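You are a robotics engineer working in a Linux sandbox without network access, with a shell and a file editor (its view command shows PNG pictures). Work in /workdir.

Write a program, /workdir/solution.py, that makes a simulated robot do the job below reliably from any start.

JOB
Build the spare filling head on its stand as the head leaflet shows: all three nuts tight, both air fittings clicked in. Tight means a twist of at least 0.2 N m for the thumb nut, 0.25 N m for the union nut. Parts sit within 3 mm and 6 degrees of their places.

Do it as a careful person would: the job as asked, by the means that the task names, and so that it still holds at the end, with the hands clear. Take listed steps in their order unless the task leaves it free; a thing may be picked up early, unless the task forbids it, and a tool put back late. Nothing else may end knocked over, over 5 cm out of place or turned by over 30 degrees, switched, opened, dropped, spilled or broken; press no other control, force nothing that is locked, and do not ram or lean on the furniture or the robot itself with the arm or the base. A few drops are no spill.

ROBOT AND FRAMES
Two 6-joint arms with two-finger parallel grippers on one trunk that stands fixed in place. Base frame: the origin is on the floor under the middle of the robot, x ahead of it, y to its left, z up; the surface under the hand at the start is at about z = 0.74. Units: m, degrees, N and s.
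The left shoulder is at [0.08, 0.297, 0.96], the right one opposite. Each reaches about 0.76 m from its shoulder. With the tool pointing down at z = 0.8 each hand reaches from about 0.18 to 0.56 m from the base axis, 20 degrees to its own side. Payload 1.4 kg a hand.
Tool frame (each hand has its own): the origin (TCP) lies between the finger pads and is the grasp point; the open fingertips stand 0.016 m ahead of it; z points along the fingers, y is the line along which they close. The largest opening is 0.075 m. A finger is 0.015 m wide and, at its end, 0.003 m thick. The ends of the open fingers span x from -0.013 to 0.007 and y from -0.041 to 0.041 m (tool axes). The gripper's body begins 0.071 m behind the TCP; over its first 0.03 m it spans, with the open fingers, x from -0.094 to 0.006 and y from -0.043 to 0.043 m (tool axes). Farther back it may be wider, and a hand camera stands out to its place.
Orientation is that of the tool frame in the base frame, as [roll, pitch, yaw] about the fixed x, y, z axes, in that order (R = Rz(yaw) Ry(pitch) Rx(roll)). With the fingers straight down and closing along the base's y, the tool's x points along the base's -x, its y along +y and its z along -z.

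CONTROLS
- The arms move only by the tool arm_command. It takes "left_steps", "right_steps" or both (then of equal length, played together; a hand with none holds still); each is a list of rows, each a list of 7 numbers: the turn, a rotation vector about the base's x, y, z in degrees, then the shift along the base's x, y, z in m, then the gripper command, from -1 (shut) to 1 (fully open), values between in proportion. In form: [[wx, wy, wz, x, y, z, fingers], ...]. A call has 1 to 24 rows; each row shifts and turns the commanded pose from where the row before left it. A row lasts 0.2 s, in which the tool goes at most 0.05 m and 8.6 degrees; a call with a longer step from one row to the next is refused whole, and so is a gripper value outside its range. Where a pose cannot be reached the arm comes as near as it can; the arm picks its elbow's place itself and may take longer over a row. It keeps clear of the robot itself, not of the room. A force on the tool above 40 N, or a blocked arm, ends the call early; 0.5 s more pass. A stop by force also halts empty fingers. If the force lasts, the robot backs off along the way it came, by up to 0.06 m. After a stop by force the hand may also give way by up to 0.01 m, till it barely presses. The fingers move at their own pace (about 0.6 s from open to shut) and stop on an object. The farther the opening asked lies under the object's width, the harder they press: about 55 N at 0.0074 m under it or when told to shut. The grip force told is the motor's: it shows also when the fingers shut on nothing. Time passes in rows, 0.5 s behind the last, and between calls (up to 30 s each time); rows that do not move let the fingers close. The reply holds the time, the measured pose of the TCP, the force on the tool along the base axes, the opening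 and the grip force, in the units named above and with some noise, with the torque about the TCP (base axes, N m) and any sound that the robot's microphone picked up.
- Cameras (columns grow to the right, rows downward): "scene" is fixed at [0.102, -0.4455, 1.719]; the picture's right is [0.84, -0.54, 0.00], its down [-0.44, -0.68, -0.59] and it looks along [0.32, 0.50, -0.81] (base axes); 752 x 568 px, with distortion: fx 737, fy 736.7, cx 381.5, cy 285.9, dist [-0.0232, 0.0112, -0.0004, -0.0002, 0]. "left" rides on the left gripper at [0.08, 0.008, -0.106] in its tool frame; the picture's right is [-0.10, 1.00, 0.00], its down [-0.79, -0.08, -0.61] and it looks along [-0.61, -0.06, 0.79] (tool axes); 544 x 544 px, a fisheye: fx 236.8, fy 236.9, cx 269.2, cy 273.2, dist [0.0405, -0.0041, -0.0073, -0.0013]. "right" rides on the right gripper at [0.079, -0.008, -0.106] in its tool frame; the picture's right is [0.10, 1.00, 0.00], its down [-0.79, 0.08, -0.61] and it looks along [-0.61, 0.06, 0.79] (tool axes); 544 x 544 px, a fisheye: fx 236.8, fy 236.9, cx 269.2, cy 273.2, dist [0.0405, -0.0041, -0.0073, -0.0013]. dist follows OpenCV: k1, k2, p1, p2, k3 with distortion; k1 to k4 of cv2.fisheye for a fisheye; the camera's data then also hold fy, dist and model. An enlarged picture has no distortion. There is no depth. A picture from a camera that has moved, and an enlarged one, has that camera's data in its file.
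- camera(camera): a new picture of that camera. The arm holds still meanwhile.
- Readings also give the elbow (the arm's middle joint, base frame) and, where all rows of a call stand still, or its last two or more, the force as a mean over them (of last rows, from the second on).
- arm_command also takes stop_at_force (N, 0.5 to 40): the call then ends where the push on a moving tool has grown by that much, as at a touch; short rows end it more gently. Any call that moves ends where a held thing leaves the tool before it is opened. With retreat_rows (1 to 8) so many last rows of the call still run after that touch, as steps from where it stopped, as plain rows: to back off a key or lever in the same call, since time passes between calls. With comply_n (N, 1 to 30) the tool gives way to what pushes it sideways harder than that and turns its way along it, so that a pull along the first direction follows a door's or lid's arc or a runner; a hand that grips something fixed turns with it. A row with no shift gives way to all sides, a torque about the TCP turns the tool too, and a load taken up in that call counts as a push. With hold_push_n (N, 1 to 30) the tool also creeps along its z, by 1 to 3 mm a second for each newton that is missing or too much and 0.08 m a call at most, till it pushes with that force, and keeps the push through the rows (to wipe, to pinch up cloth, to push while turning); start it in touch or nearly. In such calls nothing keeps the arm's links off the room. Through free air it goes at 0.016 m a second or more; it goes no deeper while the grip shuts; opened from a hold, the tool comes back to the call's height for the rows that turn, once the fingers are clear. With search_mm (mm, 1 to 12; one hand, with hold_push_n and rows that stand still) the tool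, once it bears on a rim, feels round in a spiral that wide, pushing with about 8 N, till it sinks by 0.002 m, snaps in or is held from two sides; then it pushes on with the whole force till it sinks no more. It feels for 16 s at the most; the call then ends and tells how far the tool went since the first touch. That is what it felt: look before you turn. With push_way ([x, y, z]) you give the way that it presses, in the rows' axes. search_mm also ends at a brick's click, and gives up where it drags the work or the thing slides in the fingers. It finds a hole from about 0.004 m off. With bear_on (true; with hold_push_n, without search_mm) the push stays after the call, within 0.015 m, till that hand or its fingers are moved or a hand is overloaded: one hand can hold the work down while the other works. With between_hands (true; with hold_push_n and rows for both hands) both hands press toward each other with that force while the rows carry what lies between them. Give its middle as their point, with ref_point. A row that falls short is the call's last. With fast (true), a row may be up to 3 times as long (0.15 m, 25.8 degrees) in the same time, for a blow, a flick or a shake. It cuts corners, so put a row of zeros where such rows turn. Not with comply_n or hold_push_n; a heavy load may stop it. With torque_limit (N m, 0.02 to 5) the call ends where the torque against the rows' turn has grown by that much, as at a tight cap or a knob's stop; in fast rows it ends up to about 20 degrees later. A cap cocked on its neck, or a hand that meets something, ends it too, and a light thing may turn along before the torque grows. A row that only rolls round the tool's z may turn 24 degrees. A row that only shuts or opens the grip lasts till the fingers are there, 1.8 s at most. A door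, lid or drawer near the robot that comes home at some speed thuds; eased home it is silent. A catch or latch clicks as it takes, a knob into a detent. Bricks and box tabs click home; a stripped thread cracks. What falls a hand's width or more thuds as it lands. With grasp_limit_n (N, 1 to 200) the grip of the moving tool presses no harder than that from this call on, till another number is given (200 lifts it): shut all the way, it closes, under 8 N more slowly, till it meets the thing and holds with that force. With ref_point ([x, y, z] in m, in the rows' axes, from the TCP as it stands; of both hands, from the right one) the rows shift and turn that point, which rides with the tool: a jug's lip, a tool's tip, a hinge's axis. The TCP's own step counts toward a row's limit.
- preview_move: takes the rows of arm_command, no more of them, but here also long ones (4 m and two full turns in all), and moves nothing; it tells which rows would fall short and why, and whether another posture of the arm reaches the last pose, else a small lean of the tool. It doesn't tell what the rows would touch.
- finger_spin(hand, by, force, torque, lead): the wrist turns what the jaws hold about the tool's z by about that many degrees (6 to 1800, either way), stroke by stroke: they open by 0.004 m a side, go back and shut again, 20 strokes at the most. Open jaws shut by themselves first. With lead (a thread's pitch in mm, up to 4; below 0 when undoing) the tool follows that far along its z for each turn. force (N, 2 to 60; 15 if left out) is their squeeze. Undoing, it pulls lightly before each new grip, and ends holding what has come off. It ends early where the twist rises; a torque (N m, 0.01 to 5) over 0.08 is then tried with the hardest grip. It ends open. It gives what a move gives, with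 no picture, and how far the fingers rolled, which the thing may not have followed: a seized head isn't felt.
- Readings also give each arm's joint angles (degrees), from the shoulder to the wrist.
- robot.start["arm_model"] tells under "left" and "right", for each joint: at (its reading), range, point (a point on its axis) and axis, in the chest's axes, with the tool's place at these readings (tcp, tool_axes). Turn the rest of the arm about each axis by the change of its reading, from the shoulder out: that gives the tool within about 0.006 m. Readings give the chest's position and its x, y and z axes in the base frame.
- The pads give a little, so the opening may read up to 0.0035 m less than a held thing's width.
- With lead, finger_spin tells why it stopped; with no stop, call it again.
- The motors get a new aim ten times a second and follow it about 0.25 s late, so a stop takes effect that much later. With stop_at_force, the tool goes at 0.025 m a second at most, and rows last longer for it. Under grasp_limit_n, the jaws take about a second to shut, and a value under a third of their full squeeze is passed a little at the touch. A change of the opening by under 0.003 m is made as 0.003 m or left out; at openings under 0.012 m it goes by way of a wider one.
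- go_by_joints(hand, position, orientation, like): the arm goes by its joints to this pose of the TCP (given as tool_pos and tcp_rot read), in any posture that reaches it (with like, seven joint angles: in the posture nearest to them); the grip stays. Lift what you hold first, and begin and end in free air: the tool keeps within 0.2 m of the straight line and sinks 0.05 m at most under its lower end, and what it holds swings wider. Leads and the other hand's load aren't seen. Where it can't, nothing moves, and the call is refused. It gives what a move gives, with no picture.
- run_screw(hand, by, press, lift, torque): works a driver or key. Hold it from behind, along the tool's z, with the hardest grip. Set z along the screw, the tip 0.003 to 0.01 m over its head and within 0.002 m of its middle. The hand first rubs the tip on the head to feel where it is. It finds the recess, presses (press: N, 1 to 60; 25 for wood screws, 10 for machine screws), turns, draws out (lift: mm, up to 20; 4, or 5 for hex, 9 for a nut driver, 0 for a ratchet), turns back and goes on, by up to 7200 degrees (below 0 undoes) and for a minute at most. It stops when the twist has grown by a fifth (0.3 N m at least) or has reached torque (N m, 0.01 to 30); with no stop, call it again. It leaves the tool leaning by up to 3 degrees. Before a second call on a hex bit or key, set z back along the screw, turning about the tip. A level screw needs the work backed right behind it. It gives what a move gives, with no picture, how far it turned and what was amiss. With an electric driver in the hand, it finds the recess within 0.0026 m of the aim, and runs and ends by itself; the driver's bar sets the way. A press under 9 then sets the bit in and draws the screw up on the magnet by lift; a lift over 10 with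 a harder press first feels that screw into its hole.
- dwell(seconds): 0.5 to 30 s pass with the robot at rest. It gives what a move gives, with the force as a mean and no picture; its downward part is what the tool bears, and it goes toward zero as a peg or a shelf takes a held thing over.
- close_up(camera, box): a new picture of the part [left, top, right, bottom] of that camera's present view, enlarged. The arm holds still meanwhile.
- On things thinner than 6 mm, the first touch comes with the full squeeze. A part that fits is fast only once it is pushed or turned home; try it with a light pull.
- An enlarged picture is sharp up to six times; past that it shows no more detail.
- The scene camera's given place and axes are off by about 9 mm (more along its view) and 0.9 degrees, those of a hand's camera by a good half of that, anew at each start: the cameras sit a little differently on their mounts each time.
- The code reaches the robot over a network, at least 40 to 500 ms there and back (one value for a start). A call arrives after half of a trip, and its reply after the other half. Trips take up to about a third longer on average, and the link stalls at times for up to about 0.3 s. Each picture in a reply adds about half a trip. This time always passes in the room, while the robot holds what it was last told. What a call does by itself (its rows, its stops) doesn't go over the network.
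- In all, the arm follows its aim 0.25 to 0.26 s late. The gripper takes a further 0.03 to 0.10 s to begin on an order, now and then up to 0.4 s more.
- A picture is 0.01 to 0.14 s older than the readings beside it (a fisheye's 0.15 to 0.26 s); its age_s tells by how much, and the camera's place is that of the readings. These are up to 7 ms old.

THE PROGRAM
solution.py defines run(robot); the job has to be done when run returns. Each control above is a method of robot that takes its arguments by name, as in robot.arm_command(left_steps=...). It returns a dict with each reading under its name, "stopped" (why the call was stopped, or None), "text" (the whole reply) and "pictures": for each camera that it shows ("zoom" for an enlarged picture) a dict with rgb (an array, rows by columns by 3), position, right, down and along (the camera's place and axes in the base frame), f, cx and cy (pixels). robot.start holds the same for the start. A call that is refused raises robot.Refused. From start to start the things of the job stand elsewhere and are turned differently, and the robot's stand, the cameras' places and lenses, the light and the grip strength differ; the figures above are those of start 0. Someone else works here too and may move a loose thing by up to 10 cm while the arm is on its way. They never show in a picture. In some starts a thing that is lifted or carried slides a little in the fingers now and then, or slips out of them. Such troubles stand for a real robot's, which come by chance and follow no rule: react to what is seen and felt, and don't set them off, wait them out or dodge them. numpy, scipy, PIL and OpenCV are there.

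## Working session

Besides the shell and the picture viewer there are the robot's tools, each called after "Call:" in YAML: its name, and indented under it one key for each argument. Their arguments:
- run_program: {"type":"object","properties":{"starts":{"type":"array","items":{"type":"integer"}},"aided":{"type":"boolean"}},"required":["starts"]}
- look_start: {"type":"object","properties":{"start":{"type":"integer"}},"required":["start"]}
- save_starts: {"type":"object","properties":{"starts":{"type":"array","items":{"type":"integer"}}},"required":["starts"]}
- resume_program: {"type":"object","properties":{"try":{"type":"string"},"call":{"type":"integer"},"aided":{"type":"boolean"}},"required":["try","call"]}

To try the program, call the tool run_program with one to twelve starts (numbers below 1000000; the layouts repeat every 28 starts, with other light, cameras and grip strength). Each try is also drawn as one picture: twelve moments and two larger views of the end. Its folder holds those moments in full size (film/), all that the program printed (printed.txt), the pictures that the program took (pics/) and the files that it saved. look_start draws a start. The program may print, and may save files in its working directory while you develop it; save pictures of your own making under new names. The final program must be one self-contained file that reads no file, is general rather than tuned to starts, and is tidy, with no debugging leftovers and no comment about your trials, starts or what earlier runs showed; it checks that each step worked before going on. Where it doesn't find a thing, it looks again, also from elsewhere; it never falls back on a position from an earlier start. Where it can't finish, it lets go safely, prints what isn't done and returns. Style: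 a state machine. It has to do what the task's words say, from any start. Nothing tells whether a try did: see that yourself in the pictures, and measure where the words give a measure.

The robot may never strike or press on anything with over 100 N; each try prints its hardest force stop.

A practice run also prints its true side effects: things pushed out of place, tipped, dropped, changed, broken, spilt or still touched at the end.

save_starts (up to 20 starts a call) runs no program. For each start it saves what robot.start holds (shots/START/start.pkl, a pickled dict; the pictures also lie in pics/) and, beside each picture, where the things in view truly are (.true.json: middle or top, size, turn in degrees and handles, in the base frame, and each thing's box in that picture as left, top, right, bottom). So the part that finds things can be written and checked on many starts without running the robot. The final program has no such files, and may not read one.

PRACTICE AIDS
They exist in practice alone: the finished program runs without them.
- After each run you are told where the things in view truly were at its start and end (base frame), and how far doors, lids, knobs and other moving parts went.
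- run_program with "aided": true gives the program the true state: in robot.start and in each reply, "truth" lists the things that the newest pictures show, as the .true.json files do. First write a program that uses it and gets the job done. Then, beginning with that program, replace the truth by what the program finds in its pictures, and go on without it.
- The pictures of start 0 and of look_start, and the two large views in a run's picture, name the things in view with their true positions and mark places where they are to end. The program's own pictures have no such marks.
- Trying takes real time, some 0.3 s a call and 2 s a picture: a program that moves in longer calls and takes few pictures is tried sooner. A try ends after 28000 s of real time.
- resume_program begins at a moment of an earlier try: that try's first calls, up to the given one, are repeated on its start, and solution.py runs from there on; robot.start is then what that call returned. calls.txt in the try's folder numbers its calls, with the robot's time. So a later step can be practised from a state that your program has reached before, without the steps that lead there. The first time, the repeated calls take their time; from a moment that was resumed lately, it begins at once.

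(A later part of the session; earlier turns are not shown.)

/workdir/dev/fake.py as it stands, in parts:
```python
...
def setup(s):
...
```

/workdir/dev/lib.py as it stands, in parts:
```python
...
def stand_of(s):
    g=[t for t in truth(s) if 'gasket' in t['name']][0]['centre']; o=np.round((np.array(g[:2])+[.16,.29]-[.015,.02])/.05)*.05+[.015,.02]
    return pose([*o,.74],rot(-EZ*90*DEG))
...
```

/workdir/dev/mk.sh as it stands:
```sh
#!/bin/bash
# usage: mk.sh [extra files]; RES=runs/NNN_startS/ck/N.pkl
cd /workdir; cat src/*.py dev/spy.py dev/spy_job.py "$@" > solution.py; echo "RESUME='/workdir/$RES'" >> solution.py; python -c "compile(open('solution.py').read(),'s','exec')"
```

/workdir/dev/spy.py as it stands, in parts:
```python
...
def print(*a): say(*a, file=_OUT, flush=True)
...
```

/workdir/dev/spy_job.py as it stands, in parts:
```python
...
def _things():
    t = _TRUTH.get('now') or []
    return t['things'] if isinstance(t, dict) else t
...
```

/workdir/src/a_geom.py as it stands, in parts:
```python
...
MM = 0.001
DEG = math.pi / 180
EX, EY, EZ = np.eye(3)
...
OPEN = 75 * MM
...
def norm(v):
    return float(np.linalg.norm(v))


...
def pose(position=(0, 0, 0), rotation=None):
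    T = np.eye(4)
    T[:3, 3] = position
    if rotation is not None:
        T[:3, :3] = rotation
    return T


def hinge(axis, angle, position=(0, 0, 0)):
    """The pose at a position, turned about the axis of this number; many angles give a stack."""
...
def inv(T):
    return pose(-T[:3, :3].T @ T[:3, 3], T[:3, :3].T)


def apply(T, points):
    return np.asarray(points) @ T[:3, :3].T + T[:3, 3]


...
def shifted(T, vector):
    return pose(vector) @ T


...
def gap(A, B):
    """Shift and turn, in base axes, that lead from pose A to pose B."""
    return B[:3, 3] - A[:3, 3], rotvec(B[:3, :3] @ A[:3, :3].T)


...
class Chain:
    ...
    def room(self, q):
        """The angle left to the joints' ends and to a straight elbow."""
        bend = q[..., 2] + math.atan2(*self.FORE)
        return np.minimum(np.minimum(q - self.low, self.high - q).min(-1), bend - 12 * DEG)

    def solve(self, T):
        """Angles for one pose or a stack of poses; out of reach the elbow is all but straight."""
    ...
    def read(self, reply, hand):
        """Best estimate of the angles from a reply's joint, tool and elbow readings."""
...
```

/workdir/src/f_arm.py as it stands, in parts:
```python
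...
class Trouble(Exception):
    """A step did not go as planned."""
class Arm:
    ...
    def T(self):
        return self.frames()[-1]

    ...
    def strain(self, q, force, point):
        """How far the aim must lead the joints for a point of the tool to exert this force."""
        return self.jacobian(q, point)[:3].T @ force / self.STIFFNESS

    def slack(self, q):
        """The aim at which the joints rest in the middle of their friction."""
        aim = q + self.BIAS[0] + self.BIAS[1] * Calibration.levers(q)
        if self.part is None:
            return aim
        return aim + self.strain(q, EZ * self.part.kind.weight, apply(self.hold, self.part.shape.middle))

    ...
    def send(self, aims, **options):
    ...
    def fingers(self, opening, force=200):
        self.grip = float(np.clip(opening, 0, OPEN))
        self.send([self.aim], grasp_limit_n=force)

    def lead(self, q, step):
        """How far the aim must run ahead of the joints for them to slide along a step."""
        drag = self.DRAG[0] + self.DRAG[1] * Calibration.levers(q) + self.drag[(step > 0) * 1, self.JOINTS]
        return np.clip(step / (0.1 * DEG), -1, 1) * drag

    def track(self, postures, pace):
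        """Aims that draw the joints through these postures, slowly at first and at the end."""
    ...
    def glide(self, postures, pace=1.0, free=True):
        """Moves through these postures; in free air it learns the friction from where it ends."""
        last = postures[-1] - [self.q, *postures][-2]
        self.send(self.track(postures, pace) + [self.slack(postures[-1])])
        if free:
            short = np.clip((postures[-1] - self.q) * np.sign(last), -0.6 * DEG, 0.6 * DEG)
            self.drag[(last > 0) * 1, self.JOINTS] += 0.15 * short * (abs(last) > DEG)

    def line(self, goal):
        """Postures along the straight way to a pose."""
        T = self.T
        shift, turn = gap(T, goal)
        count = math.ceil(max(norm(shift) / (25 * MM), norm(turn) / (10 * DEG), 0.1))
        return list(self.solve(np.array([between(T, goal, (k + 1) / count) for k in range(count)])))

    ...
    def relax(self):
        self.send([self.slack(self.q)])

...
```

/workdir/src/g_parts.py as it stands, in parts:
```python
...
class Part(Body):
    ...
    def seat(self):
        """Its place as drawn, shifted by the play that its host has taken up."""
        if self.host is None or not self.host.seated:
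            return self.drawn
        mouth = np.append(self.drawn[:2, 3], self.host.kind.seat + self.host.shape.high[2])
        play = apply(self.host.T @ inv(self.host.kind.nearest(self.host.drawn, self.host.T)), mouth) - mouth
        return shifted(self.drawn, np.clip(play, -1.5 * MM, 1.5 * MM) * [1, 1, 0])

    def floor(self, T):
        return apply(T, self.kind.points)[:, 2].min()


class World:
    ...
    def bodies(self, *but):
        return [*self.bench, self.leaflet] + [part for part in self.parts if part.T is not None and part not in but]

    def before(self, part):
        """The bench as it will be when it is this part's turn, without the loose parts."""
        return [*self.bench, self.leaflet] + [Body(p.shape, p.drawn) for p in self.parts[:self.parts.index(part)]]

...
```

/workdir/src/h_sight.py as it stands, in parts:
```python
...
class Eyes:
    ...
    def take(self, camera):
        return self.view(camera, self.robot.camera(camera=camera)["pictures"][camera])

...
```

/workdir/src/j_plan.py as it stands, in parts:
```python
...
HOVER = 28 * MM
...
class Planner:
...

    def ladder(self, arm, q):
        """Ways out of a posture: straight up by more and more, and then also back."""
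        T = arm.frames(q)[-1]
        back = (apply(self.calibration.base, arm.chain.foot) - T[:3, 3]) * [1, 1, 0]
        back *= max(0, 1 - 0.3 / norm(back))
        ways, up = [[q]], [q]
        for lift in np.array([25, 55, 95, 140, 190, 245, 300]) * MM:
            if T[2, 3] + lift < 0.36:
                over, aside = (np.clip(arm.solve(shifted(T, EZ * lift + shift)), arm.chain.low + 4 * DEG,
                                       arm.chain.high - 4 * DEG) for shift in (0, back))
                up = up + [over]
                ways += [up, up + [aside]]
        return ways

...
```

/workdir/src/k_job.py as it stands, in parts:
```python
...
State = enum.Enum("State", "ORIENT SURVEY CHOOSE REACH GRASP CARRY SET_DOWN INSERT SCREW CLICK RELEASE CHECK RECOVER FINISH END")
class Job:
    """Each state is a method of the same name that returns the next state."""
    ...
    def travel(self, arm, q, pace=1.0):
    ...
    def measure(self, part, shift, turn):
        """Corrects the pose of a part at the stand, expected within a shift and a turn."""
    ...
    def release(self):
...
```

```bash
cd /workdir && cat src/k_job.py; cat dev/spy.py dev/spy_job.py dev/exp1.py
```

```text
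# --------------------------------------------------------------------------
# The state machine
# --------------------------------------------------------------------------

State = enum.Enum("State", "ORIENT SURVEY CHOOSE REACH GRASP CARRY SET_DOWN INSERT SCREW CLICK RELEASE CHECK RECOVER FINISH END")


class Job:
    """Each state is a method of the same name that returns the next state."""
    MOST_TROUBLES = 40

    def __init__(self, robot):
        self.robot, self.world = robot, World()
        ahead = hinge(2, -90 * DEG, (0.52, 0.12, 0.74))
        self.calibration = Calibration({hand: Chain(robot.start, hand) for hand in HANDS}, inv(ahead))
        self.arms = {hand: Arm(robot, hand, self.calibration) for hand in HANDS}
        self.eyes = Eyes(robot, self.arms, self.calibration, self.world)
        self.planner = Planner(self.arms, self.calibration, self.world)
        self.move, self.troubles = None, 0

    def run(self, state=State.ORIENT):
        while state is not State.END:
            try:
                state = getattr(self, state.name.lower())()
            except (Trouble, self.robot.Refused) as trouble:
                print(f"{state.name}: {trouble}")
                self.troubles += 1
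                state = State.RECOVER if self.troubles < self.MOST_TROUBLES else State.FINISH

    @property
    def arm(self):
        return self.move.arm

    @property
    def part(self):
        return self.move.part

    # ---- getting about

    def facing(self, arm, target, out, height, tilt, aside=0.0, twist=0.0):
        """The posture with the tool so far out from the shoulder toward a target."""
        foot = apply(self.calibration.base, arm.chain.foot) * [1, 1, 0]
        turn = bearing(target - foot)
        return arm.solve(pose(foot + heading(turn + aside) * out + EZ * height, leaning(turn + twist, tilt)))

    def apart(self, arm, q, mate_q):
        mate = self.arms[other(arm.hand)]
        return clearance(*arm_balls(arm.frames(q[None]), OPEN), arm_bodies(mate.frames(mate_q), mate.opening), 0.1)[0]

    def travel(self, arm, q, pace=1.0):
        mate = self.arms[other(arm.hand)]
        parked = abs(mate.q - PARK).max() < 5 * DEG or mate.part is not None
        way = self.planner.route(arm, q) if parked or self.apart(arm, q, mate.q) > 30 * MM else None
        for who in ([arm] if parked else [mate, arm]):
            retreat = self.planner.route(who, PARK) if way is None else None
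            if retreat:
                who.glide(retreat)
                way = self.planner.route(arm, q)
        if way is None:
            raise Trouble(f"no free way for the {arm.hand} arm")
        arm.glide(way, pace)

    def shift(self, arm, vector, pace=0.4):
        arm.glide(arm.line(shifted(arm.T, vector)), pace, free=False)

    def post_watcher(self):
        """Brings the idle hand to where its camera sees the part's place from the side."""
        arm, part, mate = self.arm, self.part, self.arms[other(self.arm.hand)]
        lift = EZ * (part.kind.gates[0] - part.kind.drop + 4 * MM)
        working = arm.solve(shifted(self.move.place, lift))
        ghost = Body(part.shape, shifted(self.move.place, lift) @ arm.hold)
        bodies = self.world.bodies(part)

        def merit(q):
            if mate.chain.room(q) < 4 * DEG or min(self.apart(mate, q, at) for at in (working, arm.q)) < 35 * MM:
                return 0
            if self.planner.slack(mate, q[None], mate.opening, bodies, 30 * MM)[0] < 20 * MM:
                return 0
            view = self.eyes.view(mate.hand, postures={arm.hand: working, mate.hand: q})
            points = apply(ghost.T, part.kind.points)
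            sideways = abs(unit(ghost.middle - view.eye) @ self.move.place[:3, 1])
            return self.eyes.visible(view, points, bodies).mean() * (0.3 + sideways) / (0.2 + norm(ghost.middle - view.eye))

        posts = [self.facing(mate, ghost.middle, out, height, 50 * DEG, aside * DEG) for out in (0.27, 0.33, 0.4)
                 for height in (0.18, 0.24, 0.3) for aside in (-18, 0, 18)]
        best = max(posts, key=merit)
        if merit(best) > 1.25 * merit(mate.q):
            mate.grip = OPEN
            self.travel(mate, best)

    # ---- looking

    def look(self, part):
        """Enlarged, registered views of a part at the stand from the cameras that can see it."""
        points = apply(part.T, part.kind.points)
        low, high = points.min(0) - 18 * MM, points.max(0) + [18 * MM, 18 * MM, 0]
        region = np.array(box(*zip(low - EZ * 20 * MM, high)))
        views = []
        for camera in (*HANDS, "scene"):
            if self.eyes.visible(self.eyes.view(camera), points, self.world.bodies(part)).mean() > 0.1:
                view = self.eyes.zoom(camera, region)
                if self.eyes.register([view], part):
                    views.append(view)
        return views

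    def measure(self, part, shift, turn):
        """Corrects the pose of a part at the stand, expected within a shift and a turn."""
        views = self.look(part)
        match = Match(views, [part], self.world.bodies()).fit(np.diag([shift] * 3 + [turn] * 3))
        if match.support < 0.3:
            raise Trouble(f"the {part.kind.name} is not seen where it should be")
        part.T = match.M @ part.T
        if self.arm.part is part:
            self.arm.carry(part)

    def eye_on(self, arm, part, spread):
        """Corrects the pose of a part by one hand's own picture; tells if it was there."""
        view = self.eyes.zoom(arm.hand, part.middle + unit(part.shape.corners - part.shape.middle) * (part.shape.radius + 20 * MM))
        match = Match([view], [part], self.world.bodies()).fit(spread)
        if match.support > 0.33:
            part.T = match.M @ part.T
        return match.support > 0.33

    # ---- states

    def orient(self):
        for arm in self.arms.values():
            arm.grip = 30 * MM
            arm.glide([PARK])
        self.eyes.find_bench()
        cells = self.world.grid(30 * MM).reshape(-1, 3) + EZ * 20 * MM
        views = [self.eyes.take("scene")] + self.eyes.tiles("scene", cells, 2.5, 7)
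        self.eyes.register(views)
        self.eyes.scene, self.sights = views[0].T, [views]
        for hand, xs in (("left", (0.02, -0.27)), ("right", (0.0, 0.33))):
            arm = self.arms[hand]
            foot = apply(self.calibration.base, arm.chain.foot) * [1, 1, 0]
            for x in xs:
                arm.glide([self.facing(arm, EX * x, np.clip(norm(EX * x - foot) - 0.13, 0.3, 0.42), 0.23, 20 * DEG)])
                if x == xs[0]:
                    self.eyes.find_mount(hand)
                near = cells[np.linalg.norm(cells - arm.T[:3, 3] * [1, 1, 0], axis=1) < 0.42]
                views = [self.eyes.take(hand)]
                self.eyes.register(views)
                views = [self.eyes.take(hand)] + self.eyes.tiles(hand, near, 2.4, 5)
                if self.eyes.register(views):
                    self.sights.append(views)
            far = min(norm(foot) - 0.03, 0.52)
            for out, height, tilt, twist in ((0.33, 0.18, 0, 55), (far, 0.17, 40, 0), (0.33, 0.18, 10, -55), (0.33, 0.22, 55, 0)):
                self.travel(arm, self.facing(arm, np.zeros(3), out, height, tilt * DEG, twist=twist * DEG))
                self.eyes.register([self.eyes.take(hand), self.eyes.zoom(hand, STAND.corners)])
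            arm.grip = OPEN
            self.travel(arm, PARK)
        return State.SURVEY

    def choose(self):
        part = next((part for part in self.world.parts if not part.done), None)
        if part is None:
            return State.FINISH
        if part.T is None:
            return State.SURVEY
        self.move = None
        for loose in self.world.loose():
            if self.move is None and loose is not part and not loose.handled and self.planner.in_the_way(loose):
                self.move = self.planner.stage(loose)
        self.move = self.move or self.planner.plan(part)
        if self.move is None:
            raise Trouble(f"no way to take the {part.kind.name}")
        return State.REACH

    def grasp_pose(self):
        """The tool's pose on the part; at a lying part the fingertips stay just off what it lies on."""
        T = self.part.T @ self.move.grip
        sunk = self.part.floor(self.part.T) - apply(T, both_fingers(self.move.width)[:, :3])[:, 2].min()
        return shifted(T, EZ * max(0, sunk + 0.3 * MM) * (abs(self.part.T[2, 2]) < 0.9))

    def reach(self):
        arm, part = self.arm, self.part
        arm.grip = self.move.opening
        self.travel(arm, arm.solve(shifted(self.grasp_pose(), EZ * HOVER)))
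        if not self.eye_on(arm, part, np.diag([3 * MM, 3 * MM, 1.5 * MM, 0.4 * DEG, 0.4 * DEG, 1.5 * DEG])):
            part.T = None
            raise Trouble(f"the {part.kind.name} is not where it was")
        return State.GRASP

    def grasp(self):
        arm, part, move = self.arm, self.part, self.move
        T = self.grasp_pose()
        arm.glide([arm.solve(shifted(T, EZ * lift)) for lift in (18 * MM, 1.5 * MM)], 0.25)
        arm.settle(T, PAD, across=1.5 * MM)
        self.eye_on(arm, part, np.diag([1.5 * MM] * 3 + [0.3 * DEG] * 3))
        arm.settle(self.grasp_pose(), PAD, across=1.2 * MM)
        arm.fingers(0, part.kind.squeeze)
        arm.relax()
        part.handled += 1
        arm.carry(part)
        arm.hold[1, 3] -= apply(arm.hold, move.grip[:3, 3])[1]
        self.shift(arm, EZ * HOVER, 0.25)
        if not -4.5 * MM < arm.opening - move.width < 3 * MM:
            raise Trouble(f"the fingers are {arm.opening / MM:.0f} mm apart on the {part.kind.name}")
        return State.CARRY

    def carry(self):
        arm, part, move = self.arm, self.part, self.move
        lift = self.planner.entry(part) if move.final else HOVER
        goal = part.kind.nearest(shifted(move.goal, EZ * lift), move.place @ arm.hold)
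        self.travel(arm, arm.solve(goal @ inv(arm.hold)), 0.8)
        return State.INSERT if move.final else State.SET_DOWN

    def tool_for(self, goal, lift=0.0):
        return self.part.kind.nearest(shifted(goal, EZ * lift), self.part.T) @ inv(self.arm.hold)

    def set_down(self):
        arm, part = self.arm, self.part
        self.eye_on(arm, part, np.diag([2 * MM] * 3 + [2 * DEG] * 3))
        arm.carry(part)
        arm.press(arm.line(self.tool_for(self.move.goal, -1.5 * MM)), PAD, 1.5, pace=0.2)
        return State.RELEASE

    def align(self, gate):
        """Brings the part just over a gate, so that a dip of the shoulder lands it in the middle."""
        arm, part = self.arm, self.part
        nose = EZ * part.kind.nose
        for attempt in range(7):
            point = apply(arm.hold, nose)
            way = arm.jacobian(arm.q, point)[:3, 1]
            way = unit(way * np.sign(way[2]))
            goal = shifted(self.tool_for(part.seat, gate), way * 4.5 * MM)
            miss = apply(goal, point) - apply(arm.T, point)
            if attempt and norm(np.cross(miss, way)) < (0.4 + 0.05 * attempt) * MM and abs(miss @ way) < 3.5 * MM:
                return
            if norm(miss) > 8 * MM:
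                arm.glide(arm.line(shifted(goal, EZ * MM)), 0.25)
            arm.settle(goal, point, way, across=0.38 * MM, along=2.5 * MM, turn=part.kind.turn, tries=12)
            self.measure(part, 1 * MM, 1 * DEG)

    def height(self):
        return self.part.T[2, 3] - self.part.seat[2, 3]

    def insert(self):
        arm, part, kind = self.arm, self.part, self.part.kind
        self.post_watcher()
        self.measure(part, 2.5 * MM, 2 * DEG)
        for gate in kind.gates:
            depth = max(gate - 5 * MM, kind.drop)
            for attempt in range(5):
                self.align(gate)
                point = apply(arm.hold, EZ * kind.nose)
                dip = np.eye(6)[1] * (depth - self.height()) / arm.jacobian(arm.q, point)[2, 1]
                goal = arm.q + dip
                for force, shake in ((1, 0), (3, 0.6 * DEG), (5, 1.6 * DEG)):
                    if self.height() > depth + 2.2 * MM:
                        arm.press([goal], point, force, shake, 2, pace=0.15)
                if self.height() <= depth + 2.2 * MM:
                    break
                self.shift(arm, EZ * (gate + 5 * MM - self.height()))
            else:
                raise Trouble(f"the {kind.name} does not go in")
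        for force, shake in ((2, 0), (5, 0.6 * DEG), (8, 1.6 * DEG)):
            if self.height() > kind.drop + MM:
                arm.press(arm.line(self.tool_for(part.seat, kind.drop)), point, force, shake, 2)
        return {"screw": State.SCREW, "click": State.CLICK}.get(kind.fixing, State.RELEASE)

    def release(self):
        arm = self.arm
        arm.relax()
        arm.carry(None)
        arm.fingers(self.move.width + 11 * MM)
        self.shift(arm, EZ * HOVER, 0.25)
        if self.move.final:
            return State.CHECK
        self.part.T = shifted(self.part.kind.nearest(self.move.goal, self.part.T), gap(self.move.goal, self.part.T)[0] * [1, 1, 0])
        return State.CHOOSE

    def check(self):
        part = self.part
        part.T = part.kind.nearest(part.seat, part.T)
        self.measure(part, 1.5 * MM, 1 * DEG)
        part.seated = part.done = True
        return State.CHOOSE

    def recover(self):
        return State.FINISH

    def finish(self):
        for arm in self.arms.values():
            way = self.planner.route(arm, PARK)
            if way:
                arm.glide(way)
        return State.END


def run(robot):
    Job(robot).run()


# ---- dev instrumentation ----
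import pickle, time, os, traceback
np.set_printoptions(precision=2, suppress=True, linewidth=220)
cv2.setNumThreads(1)
LOG = open('log.pkl', 'wb')
def dump(*item):
    pickle.dump(item, LOG); LOG.flush()
_OUT = open('dev.txt', 'w'); say = print
def print(*a): say(*a, file=_OUT, flush=True)
def slim(reply): return {k: v for k, v in reply.items() if k not in ('truth', 'pictures')}
def spy(cls, name):
    def deco(f):
        orig = getattr(cls, name)
        setattr(cls, name, lambda self, *a, **k: f(orig, self, *a, **k))
    return deco
@spy(Arm, 'send')
def _(orig, self, aims, **k):
    import sys
    q0, aim0 = self.q, self.aim
    try: return orig(self, aims, **k)
    finally: dump('send', sys._getframe(2).f_code.co_name, self.hand, q0, aim0, np.array(aims), self.q, slim(self.reply), self.part and self.part.kind.name, k)
@spy(Arm, 'glide')
def _(orig, self, postures, *a, **k):
    q0 = self.q; d = self.drag.copy()
    orig(self, postures, *a, **k); dump('glide', self.hand, q0, np.array(postures), self.q, d, a, k, self.part and self.part.kind.name)
@spy(Arm, 'nudge')
def _(orig, self, step):
    q0 = self.q; d = self.kick.copy()
    orig(self, step); dump('nudge', self.hand, q0, step, self.q, d, self.part and self.part.kind.name)
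@spy(Arm, 'settle')
def _(orig, self, goal, point, *a, **k):
    t0 = self.reply['t']; e0 = apply(goal, point) - apply(self.T, point)
    ok = orig(self, goal, point, *a, **k)
    print('   settle', self.hand, ok, e0 / MM, '->', (apply(goal, point) - apply(self.T, point)) / MM, gap(self.T, goal)[1] / DEG, '%.1fs' % (self.reply['t'] - t0)); return ok
def pack(v): return dict(png=cv2.imencode('.png', v.rgb)[1], lens=vars(v.lens), told=v.told, T=v.T, camera=v.camera)


def _overlay(view, bodies, others, size=400):
    s = size / view.rgb.shape[0]; im = cv2.resize((255 * (view.rgb / 255) ** 0.8).astype(np.uint8), None, fx=s, fy=s, interpolation=cv2.INTER_AREA)
    for b, c in bodies:
        e = view.edges(b, others, 7)
        if len(e):
            p = np.rint((view.draw(b.T, e)[1] + 0.5) * s - 0.5).astype(int); im[p[:, 1].clip(0, im.shape[0] - 1), p[:, 0].clip(0, im.shape[1] - 1)] = c
    return im
_N = [0]; _CALLS = [0]; _TRUTH = {}
os.makedirs('ov', exist_ok=True)
def _save(job, views, part, tag):
    _N[0] += 1
    if views: cv2.imwrite('ov/%03d.jpg' % _N[0], np.hstack([_overlay(v, [(b, (255, 0, 255)) for b in job.world.fixed(part)] + [(part, (0, 255, 0))] * (part.T is not None), job.world.bodies()) for v in views])[..., ::-1], [cv2.IMWRITE_JPEG_QUALITY, 93, cv2.IMWRITE_JPEG_SAMPLING_FACTOR, cv2.IMWRITE_JPEG_SAMPLING_FACTOR_444])
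    dump('views', [pack(v) for v in views], {h: (a.q, a.opening, a.frames()) for h, a in job.arms.items()}, tag, _N[0], job.world.parts.index(part), [(p.T, p.seated) for p in job.world.parts])
    return '#%d' % _N[0]
class _Robot:
    def __init__(s, r): s._r = r; s.start = r.start; s.Refused = r.Refused
    def __getattr__(s, n):
        if n.startswith('_'): raise AttributeError(n)
        def f(**k):
            _CALLS[0] += 1; r = getattr(s._r, n)(**k)
            if r.get('truth'): _TRUTH['now'] = r['truth']
            odd = {a: b for a, b in r.items() if not a.startswith(('left_', 'right_', 'chest', 'left joints', 'right joints')) and a not in ('t', 'text', 'pictures', 'truth') and b}
            if odd: print('   !!', _CALLS[0], odd)
            if 't' in r: _TRUTH['t'] = r['t']
            return r
        return f
def _things():
    t = _TRUTH.get('now') or []
    return t['things'] if isinstance(t, dict) else t
def _true(job, part):
    if 'W' not in _TRUTH or part.T is None: return ''
    c = [(apply(_TRUTH['W'], t['centre']) - part.middle, t) for t in _things() if t['name'] == part.kind.name]
    if not c: return ''
    d, t = min(c, key=lambda x: norm(x[0])); return 'true-est %s tilt %s foot %.0f' % ((d / MM).round(1), t['tilt'], t['foot_top_z'][0] * 1000 - 740)
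_LAST = {}
@spy(Match, 'fit')
def _(orig, self, spread):
    _LAST['match'] = orig(self, spread); return _LAST['match']
@spy(Eyes, 'register')
def _(orig, self, views, *a):
    ok = orig(self, views, *a); m = _LAST['match']
    _LAST.setdefault('reg', []).append('%s%s %.2f/%d %.1fmm %.1f°' % (views[0].camera[0], '' if ok else '(NO)', m.support, m.count, norm(m.twist[:3]) / MM, norm(m.twist[3:]) / DEG)); return ok
@spy(Job, 'measure')
def _(orig, self, part, *a, **k):
    _LAST['reg'] = []
    try: return orig(self, part, *a, **k)
    finally:
        m = _LAST['match']; d, w = gap(part.kind.nearest(part.seat, part.T), part.T)
        print('  measure', _save(self, m.views, part, 'measure'), '|'.join(_LAST['reg']), 'sup %.2f/%d' % (m.support, m.count), 'moved', m.twist[:3] / MM, m.twist[3:] / DEG, 'off', d / MM, w / DEG, _true(self, part))
@spy(Job, 'eye_on')
def _(orig, self, arm, part, *a):
    ok = orig(self, arm, part, *a); m = _LAST['match']
    print('  eye_on', _save(self, m.views, part, 'eye'), ok, 'sup %.2f/%d' % (m.support, m.count), m.twist[:3] / MM, m.twist[3:] / DEG, _true(self, part)); return ok
@spy(Arm, 'press')
def _(orig, self, postures, point, *a, **k):
    orig(self, postures, point, *a, **k); p = self.part
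    print('   press', np.array(a[:1]), np.array(a[1:2]) / DEG, 'F', self.reply[self.hand + '_wrist_force'], *(('off', (p.T[:3, 3] - p.seat[:3, 3]) / MM, gap(p.kind.nearest(p.seat, p.T), p.T)[1] / DEG) if p else (apply(self.T, point) / MM,)))
@spy(Arm, 'fingers')
def _(orig, self, *a):
    orig(self, *a); print('   fingers', np.array(a), '%.1f' % (self.opening / MM), self.reply[self.hand + '_grasp_force'])
class _Pickler(pickle.Pickler):
    def persistent_id(self, o):
        if isinstance(o, _Robot): return 'robot'
        if isinstance(o, Kind): return 'k%d' % [s[0] for s in STEPS].index(o)
        if isinstance(o, Shape): return 's' + next(n for n, v in globals().items() if v is o)
        if isinstance(o, View): return 'none'
def _wrap_state(name):
    @spy(Job, name)
    def _(orig, self):
        m = self.move
        print(name.upper(), 'call', _CALLS[0], 't', _TRUTH.get('t'), 'cpu %.0f' % time.process_time(), *((m.part.kind.name, m.arm.hand, 'final' if m.final else 'stage %s' % (m.goal[:3, 3] / MM).round(), 'cost %.1f' % m.cost, 'tilt %.0f' % (math.acos(np.clip(-m.place[2, 2], -1, 1)) / DEG)) if name == 'reach' else ()))
        os.makedirs('ck', exist_ok=True)
        with open('ck/%d.pkl' % _CALLS[0], 'wb') as f: _Pickler(f).dump((name, _flat(self), _TRUTH))
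        return orig(self)
def _flat(job):
    P = job.world.parts; m = job.move
    return dict(job={k: v for k, v in vars(job).items() if isinstance(v, (int, float, bool, np.ndarray))},
                cal={k: v for k, v in vars(job.calibration).items() if k != 'chains'},
                arms={h: ({k: v for k, v in vars(a).items() if k not in ('robot', 'calibration', 'chain', 'part', 'reply')}, a.part and P.index(a.part)) for h, a in job.arms.items()},
                eyes=(job.eyes.mounts, job.eyes.scene), leaflet=job.world.leaflet.T,
                parts=[{k: v for k, v in vars(p).items() if k not in ('kind', 'shape', 'host', 'drawn')} for p in P],
                move=m and {**vars(m), 'part': P.index(m.part), 'arm': m.arm.hand})
def _restore(robot, path):
    name, d, tr = pickle.load(open(path, 'rb')); _TRUTH.update(tr); now = robot.start
    robot.start = pickle.load(open(os.path.dirname(os.path.dirname(path)) + '/start.pkl', 'rb')); job = Job(robot); P = job.world.parts
    vars(job).update(d['job']); vars(job.calibration).update(d['cal']); job.eyes.mounts, job.eyes.scene = d['eyes']; job.world.leaflet.T = d['leaflet']
    for p, v in zip(P, d['parts']): vars(p).update(v)
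    for h, (v, i) in d['arms'].items(): vars(job.arms[h]).update(v); job.arms[h].part = None if i is None else P[i]
    if d['move']: job.move = Move(**{**d['move'], 'part': P[d['move']['part']], 'arm': job.arms[d['move']['arm']]})
    _CALLS[0] = int(os.path.basename(path)[:-4]); return job, State[name.upper()]
def run(robot):
    robot = _Robot(robot)
    for st in State:
        if hasattr(Job, st.name.lower()): _wrap_state(st.name.lower())
    if robot.start.get('t') == 0:
        job, state = Job(robot), State.ORIENT
        _TRUTH['now'] = robot.start.get('truth')
        g = [t for t in _things() if 'gasket' in t['name']]
        if g: _TRUTH['W'] = inv(hinge(2, -90 * DEG, [*(np.round((np.array(g[0]['centre'][:2]) + [.145, .27]) / .05) * .05 + [.015, .02]), .74]))
    else:
        job, state = _restore(robot, RESUME)
    pickle.dump(robot.start, open('start.pkl', 'wb'))
    try: job.run(state)
    except Exception: print(traceback.format_exc()); say(traceback.format_exc()[-600:])
    say('done', sum(p.done for p in job.world.parts), 'troubles', job.troubles, 'cpu %.0f' % time.process_time())
def survey(self):
    Tr = list(self.robot.start['truth']['things'] if isinstance(self.robot.start['truth'], dict) else self.robot.start['truth'])
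    print('base', inv(self.calibration.base)[:3, 3] / MM, '|'.join(_LAST['reg']))
    for p in self.world.parts:
        t = next((t for t in Tr if t['name'] == p.kind.name), None)
        if t:
            Tr.remove(t); R = rot(EZ * t['yaw'] * DEG) @ rot(EY * t['tilt'] * DEG)
            p.T = _TRUTH['W'] @ pose(np.array(t['centre']) - R @ p.shape.middle, R)
    return State.CHOOSE
Job.survey = survey
Job.screw = lambda self: State.END
```

```bash
cd /workdir && cat dev/lib.py dev/fake.py dev/sim_plan.py && tail -32 runs/013_start0/dev.txt | cut -c1-260
```

```text
import sys,pickle,glob,json,time,os
sys.path[:0]=['/workdir/dev']
for _f in sorted(glob.glob('/workdir/src/*.py')): exec(compile(open(_f).read(),_f,'exec'))
from plot import panel,grid
np.set_printoptions(precision=2,suppress=True,linewidth=220)
def start(s): return pickle.load(open(f'/workdir/shots/{s}/start.pkl','rb'))
def truth(s):
    seen={}
    for c in ('scene','left','right'):
        for t in json.load(open(f'/workdir/shots/{s%28}/pics/000_{c}.true.json'))['things']: seen[(t['name'],tuple(t['centre']))]=t
    return list(seen.values())
def overlay(view,bodies,scale=1,crop=None,others=None,spacing=4,size=None):
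    im=view.rgb; o=np.zeros(2)
    if crop is not None:
        px=view.pixels(apply(crop.T,crop.shape.corners)); c=(px.min(0)+px.max(0))/2; r=int((px.max(0)-px.min(0)).max()/2*1.05+4)
        o=np.rint(c-r); im=cv2.warpAffine(im,np.float32([[1,0,-o[0]],[0,1,-o[1]]]),(2*r,2*r))
    if size: scale=size/im.shape[1]
    im=cv2.resize(im,None,fx=scale,fy=scale,interpolation=cv2.INTER_CUBIC)
    for k,b in enumerate(bodies):
        s=view.edges(b,bodies if others is None else others,spacing)
        if not len(s): continue
        for p in (view.draw(b.T,s)[1]-o+0.5)*scale-0.5:
            x,y=np.rint(p).astype(int)
            if 0<=x<im.shape[1] and 0<=y<im.shape[0]: im[y,x]=[(0,255,0),(255,0,255),(0,255,255),(255,60,0)][k%4]
    return im
if os.path.exists('/workdir/dev/p.png'): os.remove('/workdir/dev/p.png')
def silhouette(view,bodies,im=None,step=2):
    im=(255*(view.rgb/255)**0.7).astype(np.uint8) if im is None else im
    h,w=view.rgb.shape[:2]; px=np.stack(np.meshgrid(np.arange(0,w,step),np.arange(0,h,step)),-1)
    which=cast(bodies,view.eye,view.rays(px.reshape(-1,2)))[2].reshape(px.shape[:2])
    e=(which!=np.roll(which,1,0))|(which!=np.roll(which,1,1))
    im[px[e][:,1],px[e][:,0]]=(0,255,0); return im
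def stand_of(s):
    g=[t for t in truth(s) if 'gasket' in t['name']][0]['centre']; o=np.round((np.array(g[:2])+[.16,.29]-[.015,.02])/.05)*.05+[.015,.02]
    return pose([*o,.74],rot(-EZ*90*DEG))
def load(d):
    out=[]
    with open(f'/workdir/{d}/log.pkl' if not d.startswith('/') else d+'/log.pkl','rb') as f:
        while True:
            try: out.append(pickle.load(f))
            except Exception: return out
def unpack(p):
    v=View.__new__(View); v.rgb=cv2.imdecode(p['png'],1); v.lens=Lens.__new__(Lens); vars(v.lens).update(p['lens']); v.told,v.T,v.camera,v.screens=p['told'],p['T'],p['camera'],[]
    return v
def unpack_all(item):
    vs=[unpack(p) for p in item[1]]
    for v in vs:
        for h,(q,o,F) in item[2].items(): v.screens+=arm_bodies(F,o,h!=v.camera)
    return vs
from lib import *
def true_pose(kind,t,W):
    R=rot(EZ*t['yaw']*DEG)@rot(EY*t['tilt']*DEG)
    return W@pose(np.array(t['centre'])-R@kind.shape.middle,R)
class FakeRobot:
    def __init__(s,n): s.start=start(n)
def setup(s):
    robot=FakeRobot(s); W=inv(stand_of(s)); cal=Calibration({h:Chain(robot.start,h) for h in HANDS},W)
    arms={h:Arm(robot,h,cal) for h in HANDS}; world=World(); Tr=truth(s)
    for a in arms.values(): a.q=PARK
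    B={0:(-73,147,-2.5),1:(-25,115,0),2:(-74,159,-2),3:(-4,164,-4),4:(-9,156,2),5:(-48,119,4),6:(-39,171,-11),7:(42,162,3),8:(16,166,-13),9:(-55,161,-8),10:(58,166,0),11:(62,165,14),12:(-25,145,-2),13:(51,144,-3),14:(-8,143,9),15:(-1,142,-2),16:(-35,173,-8),17:(-9,157,-9),18:(79,123,-3),19:(-26,144,8)}[s]
    world.leaflet.T=hinge(2,B[2]*DEG,(B[0]*MM,B[1]*MM,0))
    for p in world.parts:
        t=next((t for t in Tr if t['name']==p.kind.name),None)
        if t: Tr.remove(t); p.T=true_pose(p.kind,t,W)
    return robot,cal,arms,world
from fake import *
for s in map(int,sys.argv[1:]):
    robot,cal,arms,world=setup(s); P=Planner(arms,cal,world); t0=time.time(); out=[]
    def do(m):
        a=m.arm; p=m.part; a.opening=a.grip=m.opening; T=p.T@m.grip
        q=a.solve(shifted(T,EZ*HOVER)); r1=P.route(a,q); a.q=a.solve(T); a.carry(p); a.q=q; a.opening=a.grip=m.width
        q=a.solve(shifted(m.place,EZ*(P.entry(p)-p.kind.drop if m.final else HOVER))); r2=P.route(a,q); a.q=q; a.carry(None); p.T=m.goal; p.seated=m.final; p.handled+=1
        r3=P.route(a,PARK); a.q=PARK
        out.append('%s%s:%s%.0f/%.0f(%.1f)%s'%('' if m.final else '~',p.kind.name.split()[-1],a.hand[0],np.degrees(np.arccos(-T[2,2].clip(-1,1))),np.degrees(np.arccos(-m.place[2,2].clip(-1,1))),m.cost,''.join('!%d'%i for i,r in enumerate((r1,r2,r3)) if r is None)))
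    for p in world.parts[3:]:
        if p.T is not None and P.in_the_way(p):
            m=P.stage(p)
            do(m) if m else out.append('CANTSTAGE '+p.kind.name)
    for p in world.parts:
        if p.T is None: continue
        for k in range(4):
            m=P.plan(p)
            if m is None: break
            do(m)
            if m.final: break
        if not p.seated: out.append('FAIL '+p.kind.name); p.T=p.drawn; p.seated=True
    print(s,' '.join(out),'%.0fs'%(time.time()-t0))
   fingers [  0 200] 30.1 55.1
CARRY call 313 t 352.0 cpu 26
INSERT call 314 t 356.8 cpu 26
  measure #35 l 0.62/569 1.0mm 0.1°|r 0.54/1335 2.8mm 0.3°|s 0.56/623 0.4mm 0.1° sup 0.70/972 moved [ 0.29 -0.55 -0.22] [ 0.07 -0.01 -0.  ] off [ 0.45 -1.6  31.97] [-0.09  0.38  0.85] true-est [ 0.5 -0.4 -0.3] tilt 1 foot 121
   settle left True [-0.11  2.42 -3.56] -> [-0.29  0.1  -0.13] [ 0.12 -0.02  0.03] 12.1s
  measure #36 l 0.66/556 1.0mm 0.2°|r 0.54/1333 2.8mm 0.3°|s 0.58/616 0.3mm 0.1° sup 0.70/977 moved [-0.51  0.08  0.01] [-0.08 -0.08 -0.06] off [ 0.13  0.79 28.54] [-0.2  -0.06 -0.09] true-est [0.9 0.2 0.1] tilt 0 foot 118
   press [1] [0.] F [-3.7, 1.3, -2.3] off [-0.71 -1.02 15.32] [-1.53  0.42  0.1 ]
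   press [2] [0.] F [7.6, -2.0, -0.2] off [1.19 0.47 0.13] [ 0.25  0.22 -0.05]
RELEASE call 331 t 374.0 cpu 28
   fingers [0.04] 42.0 0.2
CHECK call 334 t 377.9 cpu 28
  measure #37 l 0.60/459 1.2mm 0.2°|r 0.57/1254 3.5mm 0.4°|s 0.59/595 0.3mm 0.1° sup 0.67/1106 moved [-0.01  1.16 -0.64] [0.3  0.03 0.03] off [-0.01  1.2  -0.64] [0.3  0.03 0.03] true-est [ 0.  -0.2  0.3] tilt 0 foot 90
CHOOSE call 337 t 377.9 cpu 28
REACH call 337 t 377.9 cpu 31 thumb nut left final cost 0.1 tilt 20
  eye_on #38 True sup 0.84/263 [1.6  0.81 1.61] [ 0.39 -0.37  0.01] true-est [-1.6 -0.8 -1.6] tilt 0 foot 0
GRASP call 339 t 384.4 cpu 31
   settle left True [ 0.37 -0.85 -1.76] -> [ 1.08 -0.28  0.62] [-0.3   0.27 -0.19] 0.9s
  eye_on #39 True sup 0.84/274 [-0.82  1.02 -0.44] [ 0.24 -0.07 -0.  ] true-est [-0.8 -1.8 -1.2] tilt 0 foot 0
   settle left True [0.25 0.72 0.18] -> [0.25 0.72 0.18] [-0.06  0.21 -0.18] 0.0s
   fingers [  0 200] 24.8 55.2
CARRY call 345 t 391.8 cpu 31
INSERT call 346 t 395.5 cpu 31
  measure #40 l 0.66/531 0.8mm 0.1°|r 0.74/1170 3.2mm 0.4°|s 0.73/951 1.2mm 0.1° sup 0.78/223 moved [ 0.54  0.3  -0.57] [-0.22  0.13 -0.02] off [-0.2   0.02 23.08] [-0.37  0.81  0.  ] true-est [ 1.1 -0.1 -0. ] tilt 1 foot 123
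   settle left True [ 0.33  0.91 -4.67] -> [0.21 0.01 0.39] [ 0.06  0.01 -0.14] 2.5s
  measure #41 l 0.63/497 0.9mm 0.2°|r 0.73/1192 3.2mm 0.4°|s 0.71/980 1.3mm 0.2° sup 0.74/238 moved [-1.19  0.37  0.19] [ 0.14 -0.1   0.  ] off [-1.25  1.31 18.21] [ 0.08 -0.11 -0.  ] true-est [ 0.3 -0.3  0.8] tilt 0 foot 118
   settle left True [ 1.38 -0.34  0.19] -> [ 0.09  0.03 -0.12] [ 0.01  0.55 -0.1 ] 5.8s
  measure #42 l 0.63/492 0.6mm 0.2°|r 0.73/1190 3.1mm 0.4°|s 0.72/956 1.2mm 0.2° sup 0.75/226 moved [0.24 0.04 0.03] [0.16 0.07 0.  ] off [ 0.26  1.01 18.54] [ 0.15 -0.48 -0.  ] true-est [0.8 0.  0.5] tilt 0 foot 119
   press [1] [0.] F [-4.2, 0.3, -0.5] off [ 0.03 -0.26  6.37] [-1.15 -0.3  -0.  ]
   press [2] [0.] F [5.5, -1.1, 5.1] off [0.49 0.4  6.69] [ 0.65 -0.01 -0.  ]
   press [5] [0.6] F [-8.0, 1.2, 6.0] off [-1.83  0.21  5.82] [-0.14 -0.12 -0.  ]
   press [8] [1.6] F [-0.3, 1.2, 14.9] off [ 0.92 -1.16  5.2 ] [-0.1   0.06 -0.  ]
SCREW call 365 t 417.9 cpu 33
```

```bash
cd /workdir && cat > dev/t.py <<'EOF'
from fake import *
seen=set()
for s in range(20):
    o=tuple(stand_of(s)[:2,3].round(3))
    if o in seen: continue
    seen.add(o)
    robot,cal,arms,world=setup(s); P=Planner(arms,cal,world)
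    print(s,o,[k for k in range(20) if tuple(stand_of(k)[:2,3].round(3))==o])
    for i in (4,5,12):
        part=world.parts[i]
        for arm in arms.values():
            out=[]
            for g,w,t in zip(*part.kind.grips):
                if abs(t)>61*DEG: continue
                ang=np.arange(0,360,5)*DEG
                q=arm.solve(part.drawn@hinge(2,ang)@g)
                ok=(arm.chain.room(q)>6*DEG)&(P.slack(arm,q,min(w+0.012,OPEN),world.before(part),0.01,part.floor(part.drawn))>0)
                best=max(map(len,''.join('01'[int(v)] for v in [*ok,*ok]).split('0')))*5
                if best: out.append('%d:%d'%(round(t/DEG),best))
            if out: print('   ',i,arm.hand,' '.join(out))
EOF
python dev/t.py
```

```text
0 (np.float64(0.515), np.float64(0.12)) [0, 5, 8]
    4 left -60:30 -50:35 -40:35 -30:40 -20:45 -10:55 0:235 10:230 20:220 30:200 40:190 50:180 60:160 35:190 45:180 55:165
    4 right 60:45 55:20
    5 left -60:15 -50:15 -40:20 -30:20 -20:10 -10:5 20:80 30:130 40:140 50:150 60:110 35:140 45:150 55:115
    5 right -60:15 -50:15 -40:15 -30:15 -20:10 -10:5 20:55 30:125 40:140 50:145 60:145 35:135 45:145 55:145
    12 left -60:5 -50:25 -40:25 -30:25 -20:25 -10:20 0:15 20:155 30:165 40:165 50:165 60:125 35:165 45:165 55:160
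    12 right -50:5 -40:5 40:90 50:115 60:125 35:65 45:105 55:120
1 (np.float64(0.465), np.float64(0.12)) [1, 3, 12]
    4 left -60:35 -50:40 -40:45 -30:55 -20:65 -10:95 0:235 10:225 20:215 30:205 40:195 50:180 60:160 35:200 45:185 55:170
    4 right 50:50 60:55 55:55
    5 left -60:20 -50:25 -40:30 -30:30 -20:30 -10:30 0:35 10:195 20:180 30:175 40:170 50:165 60:110 35:170 45:170 55:120
    5 right -60:20 -50:25 -40:30 -30:30 -20:25 -10:25 0:20 10:160 20:170 30:170 40:170 50:165 60:160 35:170 45:165 55:160
    12 left -60:10 -50:30 -40:35 -30:40 -20:40 -10:45 0:80 10:230 20:210 30:190 40:180 50:170 60:125 35:185 45:180 55:170
    12 right -60:10 -50:10 -40:15 -30:10 -20:5 30:100 40:125 50:135 60:140 35:115 45:130 55:140
2 (np.float64(0.515), np.float64(0.02)) [2, 9, 10, 15]
    4 left -60:25 -50:25 -40:30 -30:35 -20:35 -10:35 0:55 10:225 20:195 30:185 40:175 50:175 60:165 35:185 45:175 55:165
    4 right 40:55 50:95 60:80 45:80 55:80
    5 left -50:5 40:90 50:115 60:90 35:65 45:105 55:90
    5 right -60:20 -50:25 -40:30 -30:30 -20:30 -10:35 0:35 10:205 20:180 30:175 40:170 50:165 60:165 35:175 45:170 55:165
    12 left -60:10 -50:15 -40:15 -30:10 -20:5 30:105 40:125 50:135 60:110 35:120 45:135 55:145
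    12 right -60:15 -50:15 -40:20 -30:20 -20:10 -10:5 20:70 30:130 40:140 50:150 60:150 35:140 45:145 55:150
4 (np.float64(0.465), np.float64(0.27)) [4]
    4 left -60:35 -50:40 -40:45 -30:50 -20:65 -10:90 0:235 10:230 20:220 30:205 40:190 50:180 60:140 35:200 45:190 55:145
    5 left -60:30 -50:40 -40:45 -30:50 -20:55 -10:75 0:235 10:225 20:215 30:205 40:195 50:185 60:130 35:200 45:185 55:140
    5 right 40:80 50:110 60:120 35:55 45:100 55:115
    12 left -50:40 -40:45 -30:50 -20:60 -10:80 0:235 10:225 20:215 30:205 40:195 50:180 60:145 35:200 45:185 55:175
    12 right 50:40 60:80 55:65
6 (np.float64(0.515), np.float64(-0.03)) [6, 14]
    4 left -60:25 -50:25 -40:25 -30:30 -20:30 -10:25 0:30 10:185 20:175 30:175 40:165 50:165 60:165 35:175 45:165 55:165
    4 right -60:5 -50:5 -40:5 30:35 40:95 50:115 60:90 35:75 45:105 55:95
    5 left 40:40 50:85 60:75 45:70 55:75
    5 right -60:25 -50:30 -40:35 -30:35 -20:40 -10:40 0:60 10:225 20:205 30:185 40:180 50:170 60:165 35:185 45:175 55:170
    12 left -60:5 -50:5 -40:5 30:50 40:105 50:120 60:100 35:85 45:115 55:125
    12 right -60:15 -50:25 -40:25 -30:25 -20:20 -10:20 20:150 30:160 40:160 50:160 60:160 35:160 45:160 55:160
7 (np.float64(0.465), np.float64(0.07)) [7, 18]
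    4 left -60:30 -50:40 -40:45 -30:50 -20:60 -10:85 0:235 10:225 20:215 30:205 40:195 50:180 60:165 35:200 45:185 55:175
    4 right 40:45 50:95 60:70 45:75 55:75
    5 left -60:20 -50:20 -40:20 -30:20 -20:20 -10:10 20:115 30:145 40:155 50:155 60:105 35:145 45:155 55:110
    5 right -60:25 -50:30 -40:35 -30:35 -20:40 -10:45 0:60 10:230 20:205 30:190 40:180 50:170 60:165 35:180 45:175 55:170
    12 left -60:15 -50:25 -40:30 -30:35 -20:35 -10:35 0:40 10:210 20:180 30:175 40:170 50:165 60:120 35:170 45:170 55:165
    12 right -60:20 -50:20 -40:20 -30:20 -20:20 -10:10 20:110 30:145 40:155 50:155 60:155 35:145 45:155 55:155
11 (np.float64(0.515), np.float64(0.17)) [11]
    4 left -60:30 -50:30 -40:35 -30:40 -20:50 -10:55 0:235 10:230 20:220 30:200 40:190 50:180 60:155 35:195 45:180 55:160
    5 left -60:20 -50:25 -40:25 -30:25 -20:25 -10:20 0:10 20:150 30:160 40:160 50:160 60:120 35:160 45:160 55:125
    5 right -60:10 -50:10 -40:5 -30:5 30:80 40:115 50:130 60:135 35:100 45:120 55:130
    12 left -50:25 -40:30 -30:30 -20:30 -10:30 0:40 10:205 20:185 30:175 40:175 50:165 60:135 35:175 45:165 55:165
    12 right 40:40 50:90 60:110 45:70 55:100
13 (np.float64(0.515), np.float64(0.22)) [13]
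    4 left -60:25 -50:30 -40:35 -30:45 -20:45 -10:55 0:235 10:225 20:215 30:205 40:185 50:175 60:145 35:195 45:185 55:155
    5 left -60:25 -50:25 -40:30 -30:35 -20:35 -10:35 0:40 10:225 20:185 30:180 40:170 50:170 60:125 35:175 45:170 55:130
    5 right 40:80 50:110 60:120 35:55 45:100 55:115
    12 left -50:30 -40:35 -30:35 -20:35 -10:40 0:60 10:225 20:195 30:185 40:175 50:170 60:140 35:180 45:175 55:165
    12 right 50:50 60:85 55:70
16 (np.float64(0.565), np.float64(0.07)) [16, 19]
    4 left -60:20 -50:20 -40:25 -30:25 -20:20 -10:20 0:10 20:150 30:160 40:160 50:160 60:160 35:160 45:160 55:160
    4 right 60:50 55:25
    5 left 40:80 50:105 60:95 35:50 45:95 55:95
    5 right -60:10 -50:10 -40:10 -30:5 30:100 40:125 50:135 60:140 35:115 45:130 55:140
    12 left -60:5 -50:10 -40:5 -30:5 30:80 40:115 50:130 60:115 35:100 45:120 55:130
    12 right 40:80 50:105 60:120 35:45 45:95 55:115
17 (np.float64(0.465), np.float64(-0.03)) [17]
    4 left -60:30 -50:35 -40:35 -30:40 -20:45 -10:55 0:235 10:230 20:220 30:200 40:190 50:180 60:170 35:190 45:180 55:170
    4 right -60:10 -50:10 -40:15 -30:15 -20:5 30:110 40:130 50:140 60:95 35:120 45:135 55:100
    5 left -60:5 40:90 50:110 60:80 35:70 45:100 55:85
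    5 right -60:30 -50:40 -40:45 -30:50 -20:55 -10:70 0:235 10:225 20:215 30:205 40:195 50:180 60:170 35:200 45:185 55:175
    12 left -60:15 -50:15 -40:15 -30:10 -20:10 20:20 30:120 40:135 50:140 60:105 35:130 45:140 55:145
    12 right -60:15 -50:25 -40:30 -30:35 -20:35 -10:45 0:60 10:225 20:195 30:185 40:175 50:170 60:165 35:185 45:175 55:165
```

```bash
cd /workdir && python - <<'EOF'
import re
p='src/j_plan.py'; s=open(p).read()
s=s.replace('''    def ladder(self, arm, q):''','''    def sweep(self, part):
        """The arm, the opening and the tool's poses over the nut's foot for the longest clockwise stroke."""
        angles, options = np.arange(720, 0, -10) * DEG, []
        for arm, (grip, width, tilt) in itertools.product(self.arms.values(), zip(*part.kind.grips)):
            if 0 <= tilt < 61 * DEG:
                tools, opening = hinge(2, angles) @ grip, min(width + 22 * MM, OPEN)
                postures = arm.solve(part.drawn @ tools)
                free = (arm.chain.room(postures) > 9 * DEG) & (abs(postures[:, 4]) < 70 * DEG)
                free &= self.slack(arm, postures, opening, self.world.bodies(part), self.ROOMY, part.kind.seat) > 0
                for run in ndimage.find_objects(ndimage.label(free)[0]):
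                    options.append((len(tools[run]) - tilt, arm, opening, tools[run]))
        if not options:
            raise Trouble(f"no room to turn the {part.kind.name}")
        _, arm, opening, tools = max(options, key=lambda option: option[0])
        spare = max(0, len(tools) - 17) // 2
        return arm, opening, tools[spare:len(tools) - spare]

    def ladder(self, arm, q):''')
open(p,'w').write(s)
EOF
cat > dev/exp2.py <<'EOF'
def screw(self):
    part = self.part
    self.release()
    self.measure(part, 1.5 * MM, DEG)
    arm, opening, tools = self.planner.sweep(part)
    print('sweep', arm.hand, len(tools), np.degrees(np.arccos(-tools[0, 2, 2])))
    foot = pose([*part.seat[:2, 3], part.T[2, 3]])
    arm.grip = opening
    self.travel(arm, arm.solve(shifted(foot @ tools[0], EZ * HOVER)))
    arm.glide(arm.line(foot @ tools[0]), 0.25)
    def nut():
        c = [t for t in _things() if t['name'] == part.kind.name]
        t = min(c, key=lambda t: norm(apply(_TRUTH['W'], t['centre']) - part.middle))
        return {k: v for k, v in t.items() if k not in ('name', 'box', 'size')}
    for k in range(16):
        postures = arm.solve(foot @ tools)
        print(k, 'start', gap(foot @ tools[0], arm.T)[0] / MM, nut())
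        arm.fingers(0, 15)
        point = inv(tools[0])[:3, 3]
        aims = arm.track(postures[1:], 1.0)
        aims = [a + arm.strain(a, -EZ * 3, point) for a in aims]
        arm.send(aims)
        d, w = gap(foot @ tools[-1], arm.T)
        tau = (arm.aim - arm.slack(arm.q)) * arm.STIFFNESS
        step = (postures[-1] - postures[-2]) / (10 * DEG)
        print(k, 'end', d / MM, w / DEG, 'M', arm.reply[arm.hand + '_moment'], 'F', arm.reply[arm.hand + '_wrist_force'], 'tau', tau, 'fric', arm.lead(arm.q, step) * arm.STIFFNESS, 'step', step, nut())
        arm.relax()
        arm.fingers(opening)
        arm.glide(list(postures[-2::-1]))
        foot[2, 3] = max(foot[2, 3] - 0.5 * MM, part.kind.seat)
        if k % 4 == 3: self.eyes.take('scene')
    return State.END
Job.screw = screw
EOF
RES=runs/013_start0/ck/365.pkl dev/mk.sh dev/exp1.py dev/exp2.py; tail -3 runs/013_start0/calls.txt | cut -c1-200
```

```text
363 408.7 s arm_command
364 413.4 s arm_command
365 417.9 s arm_command
```

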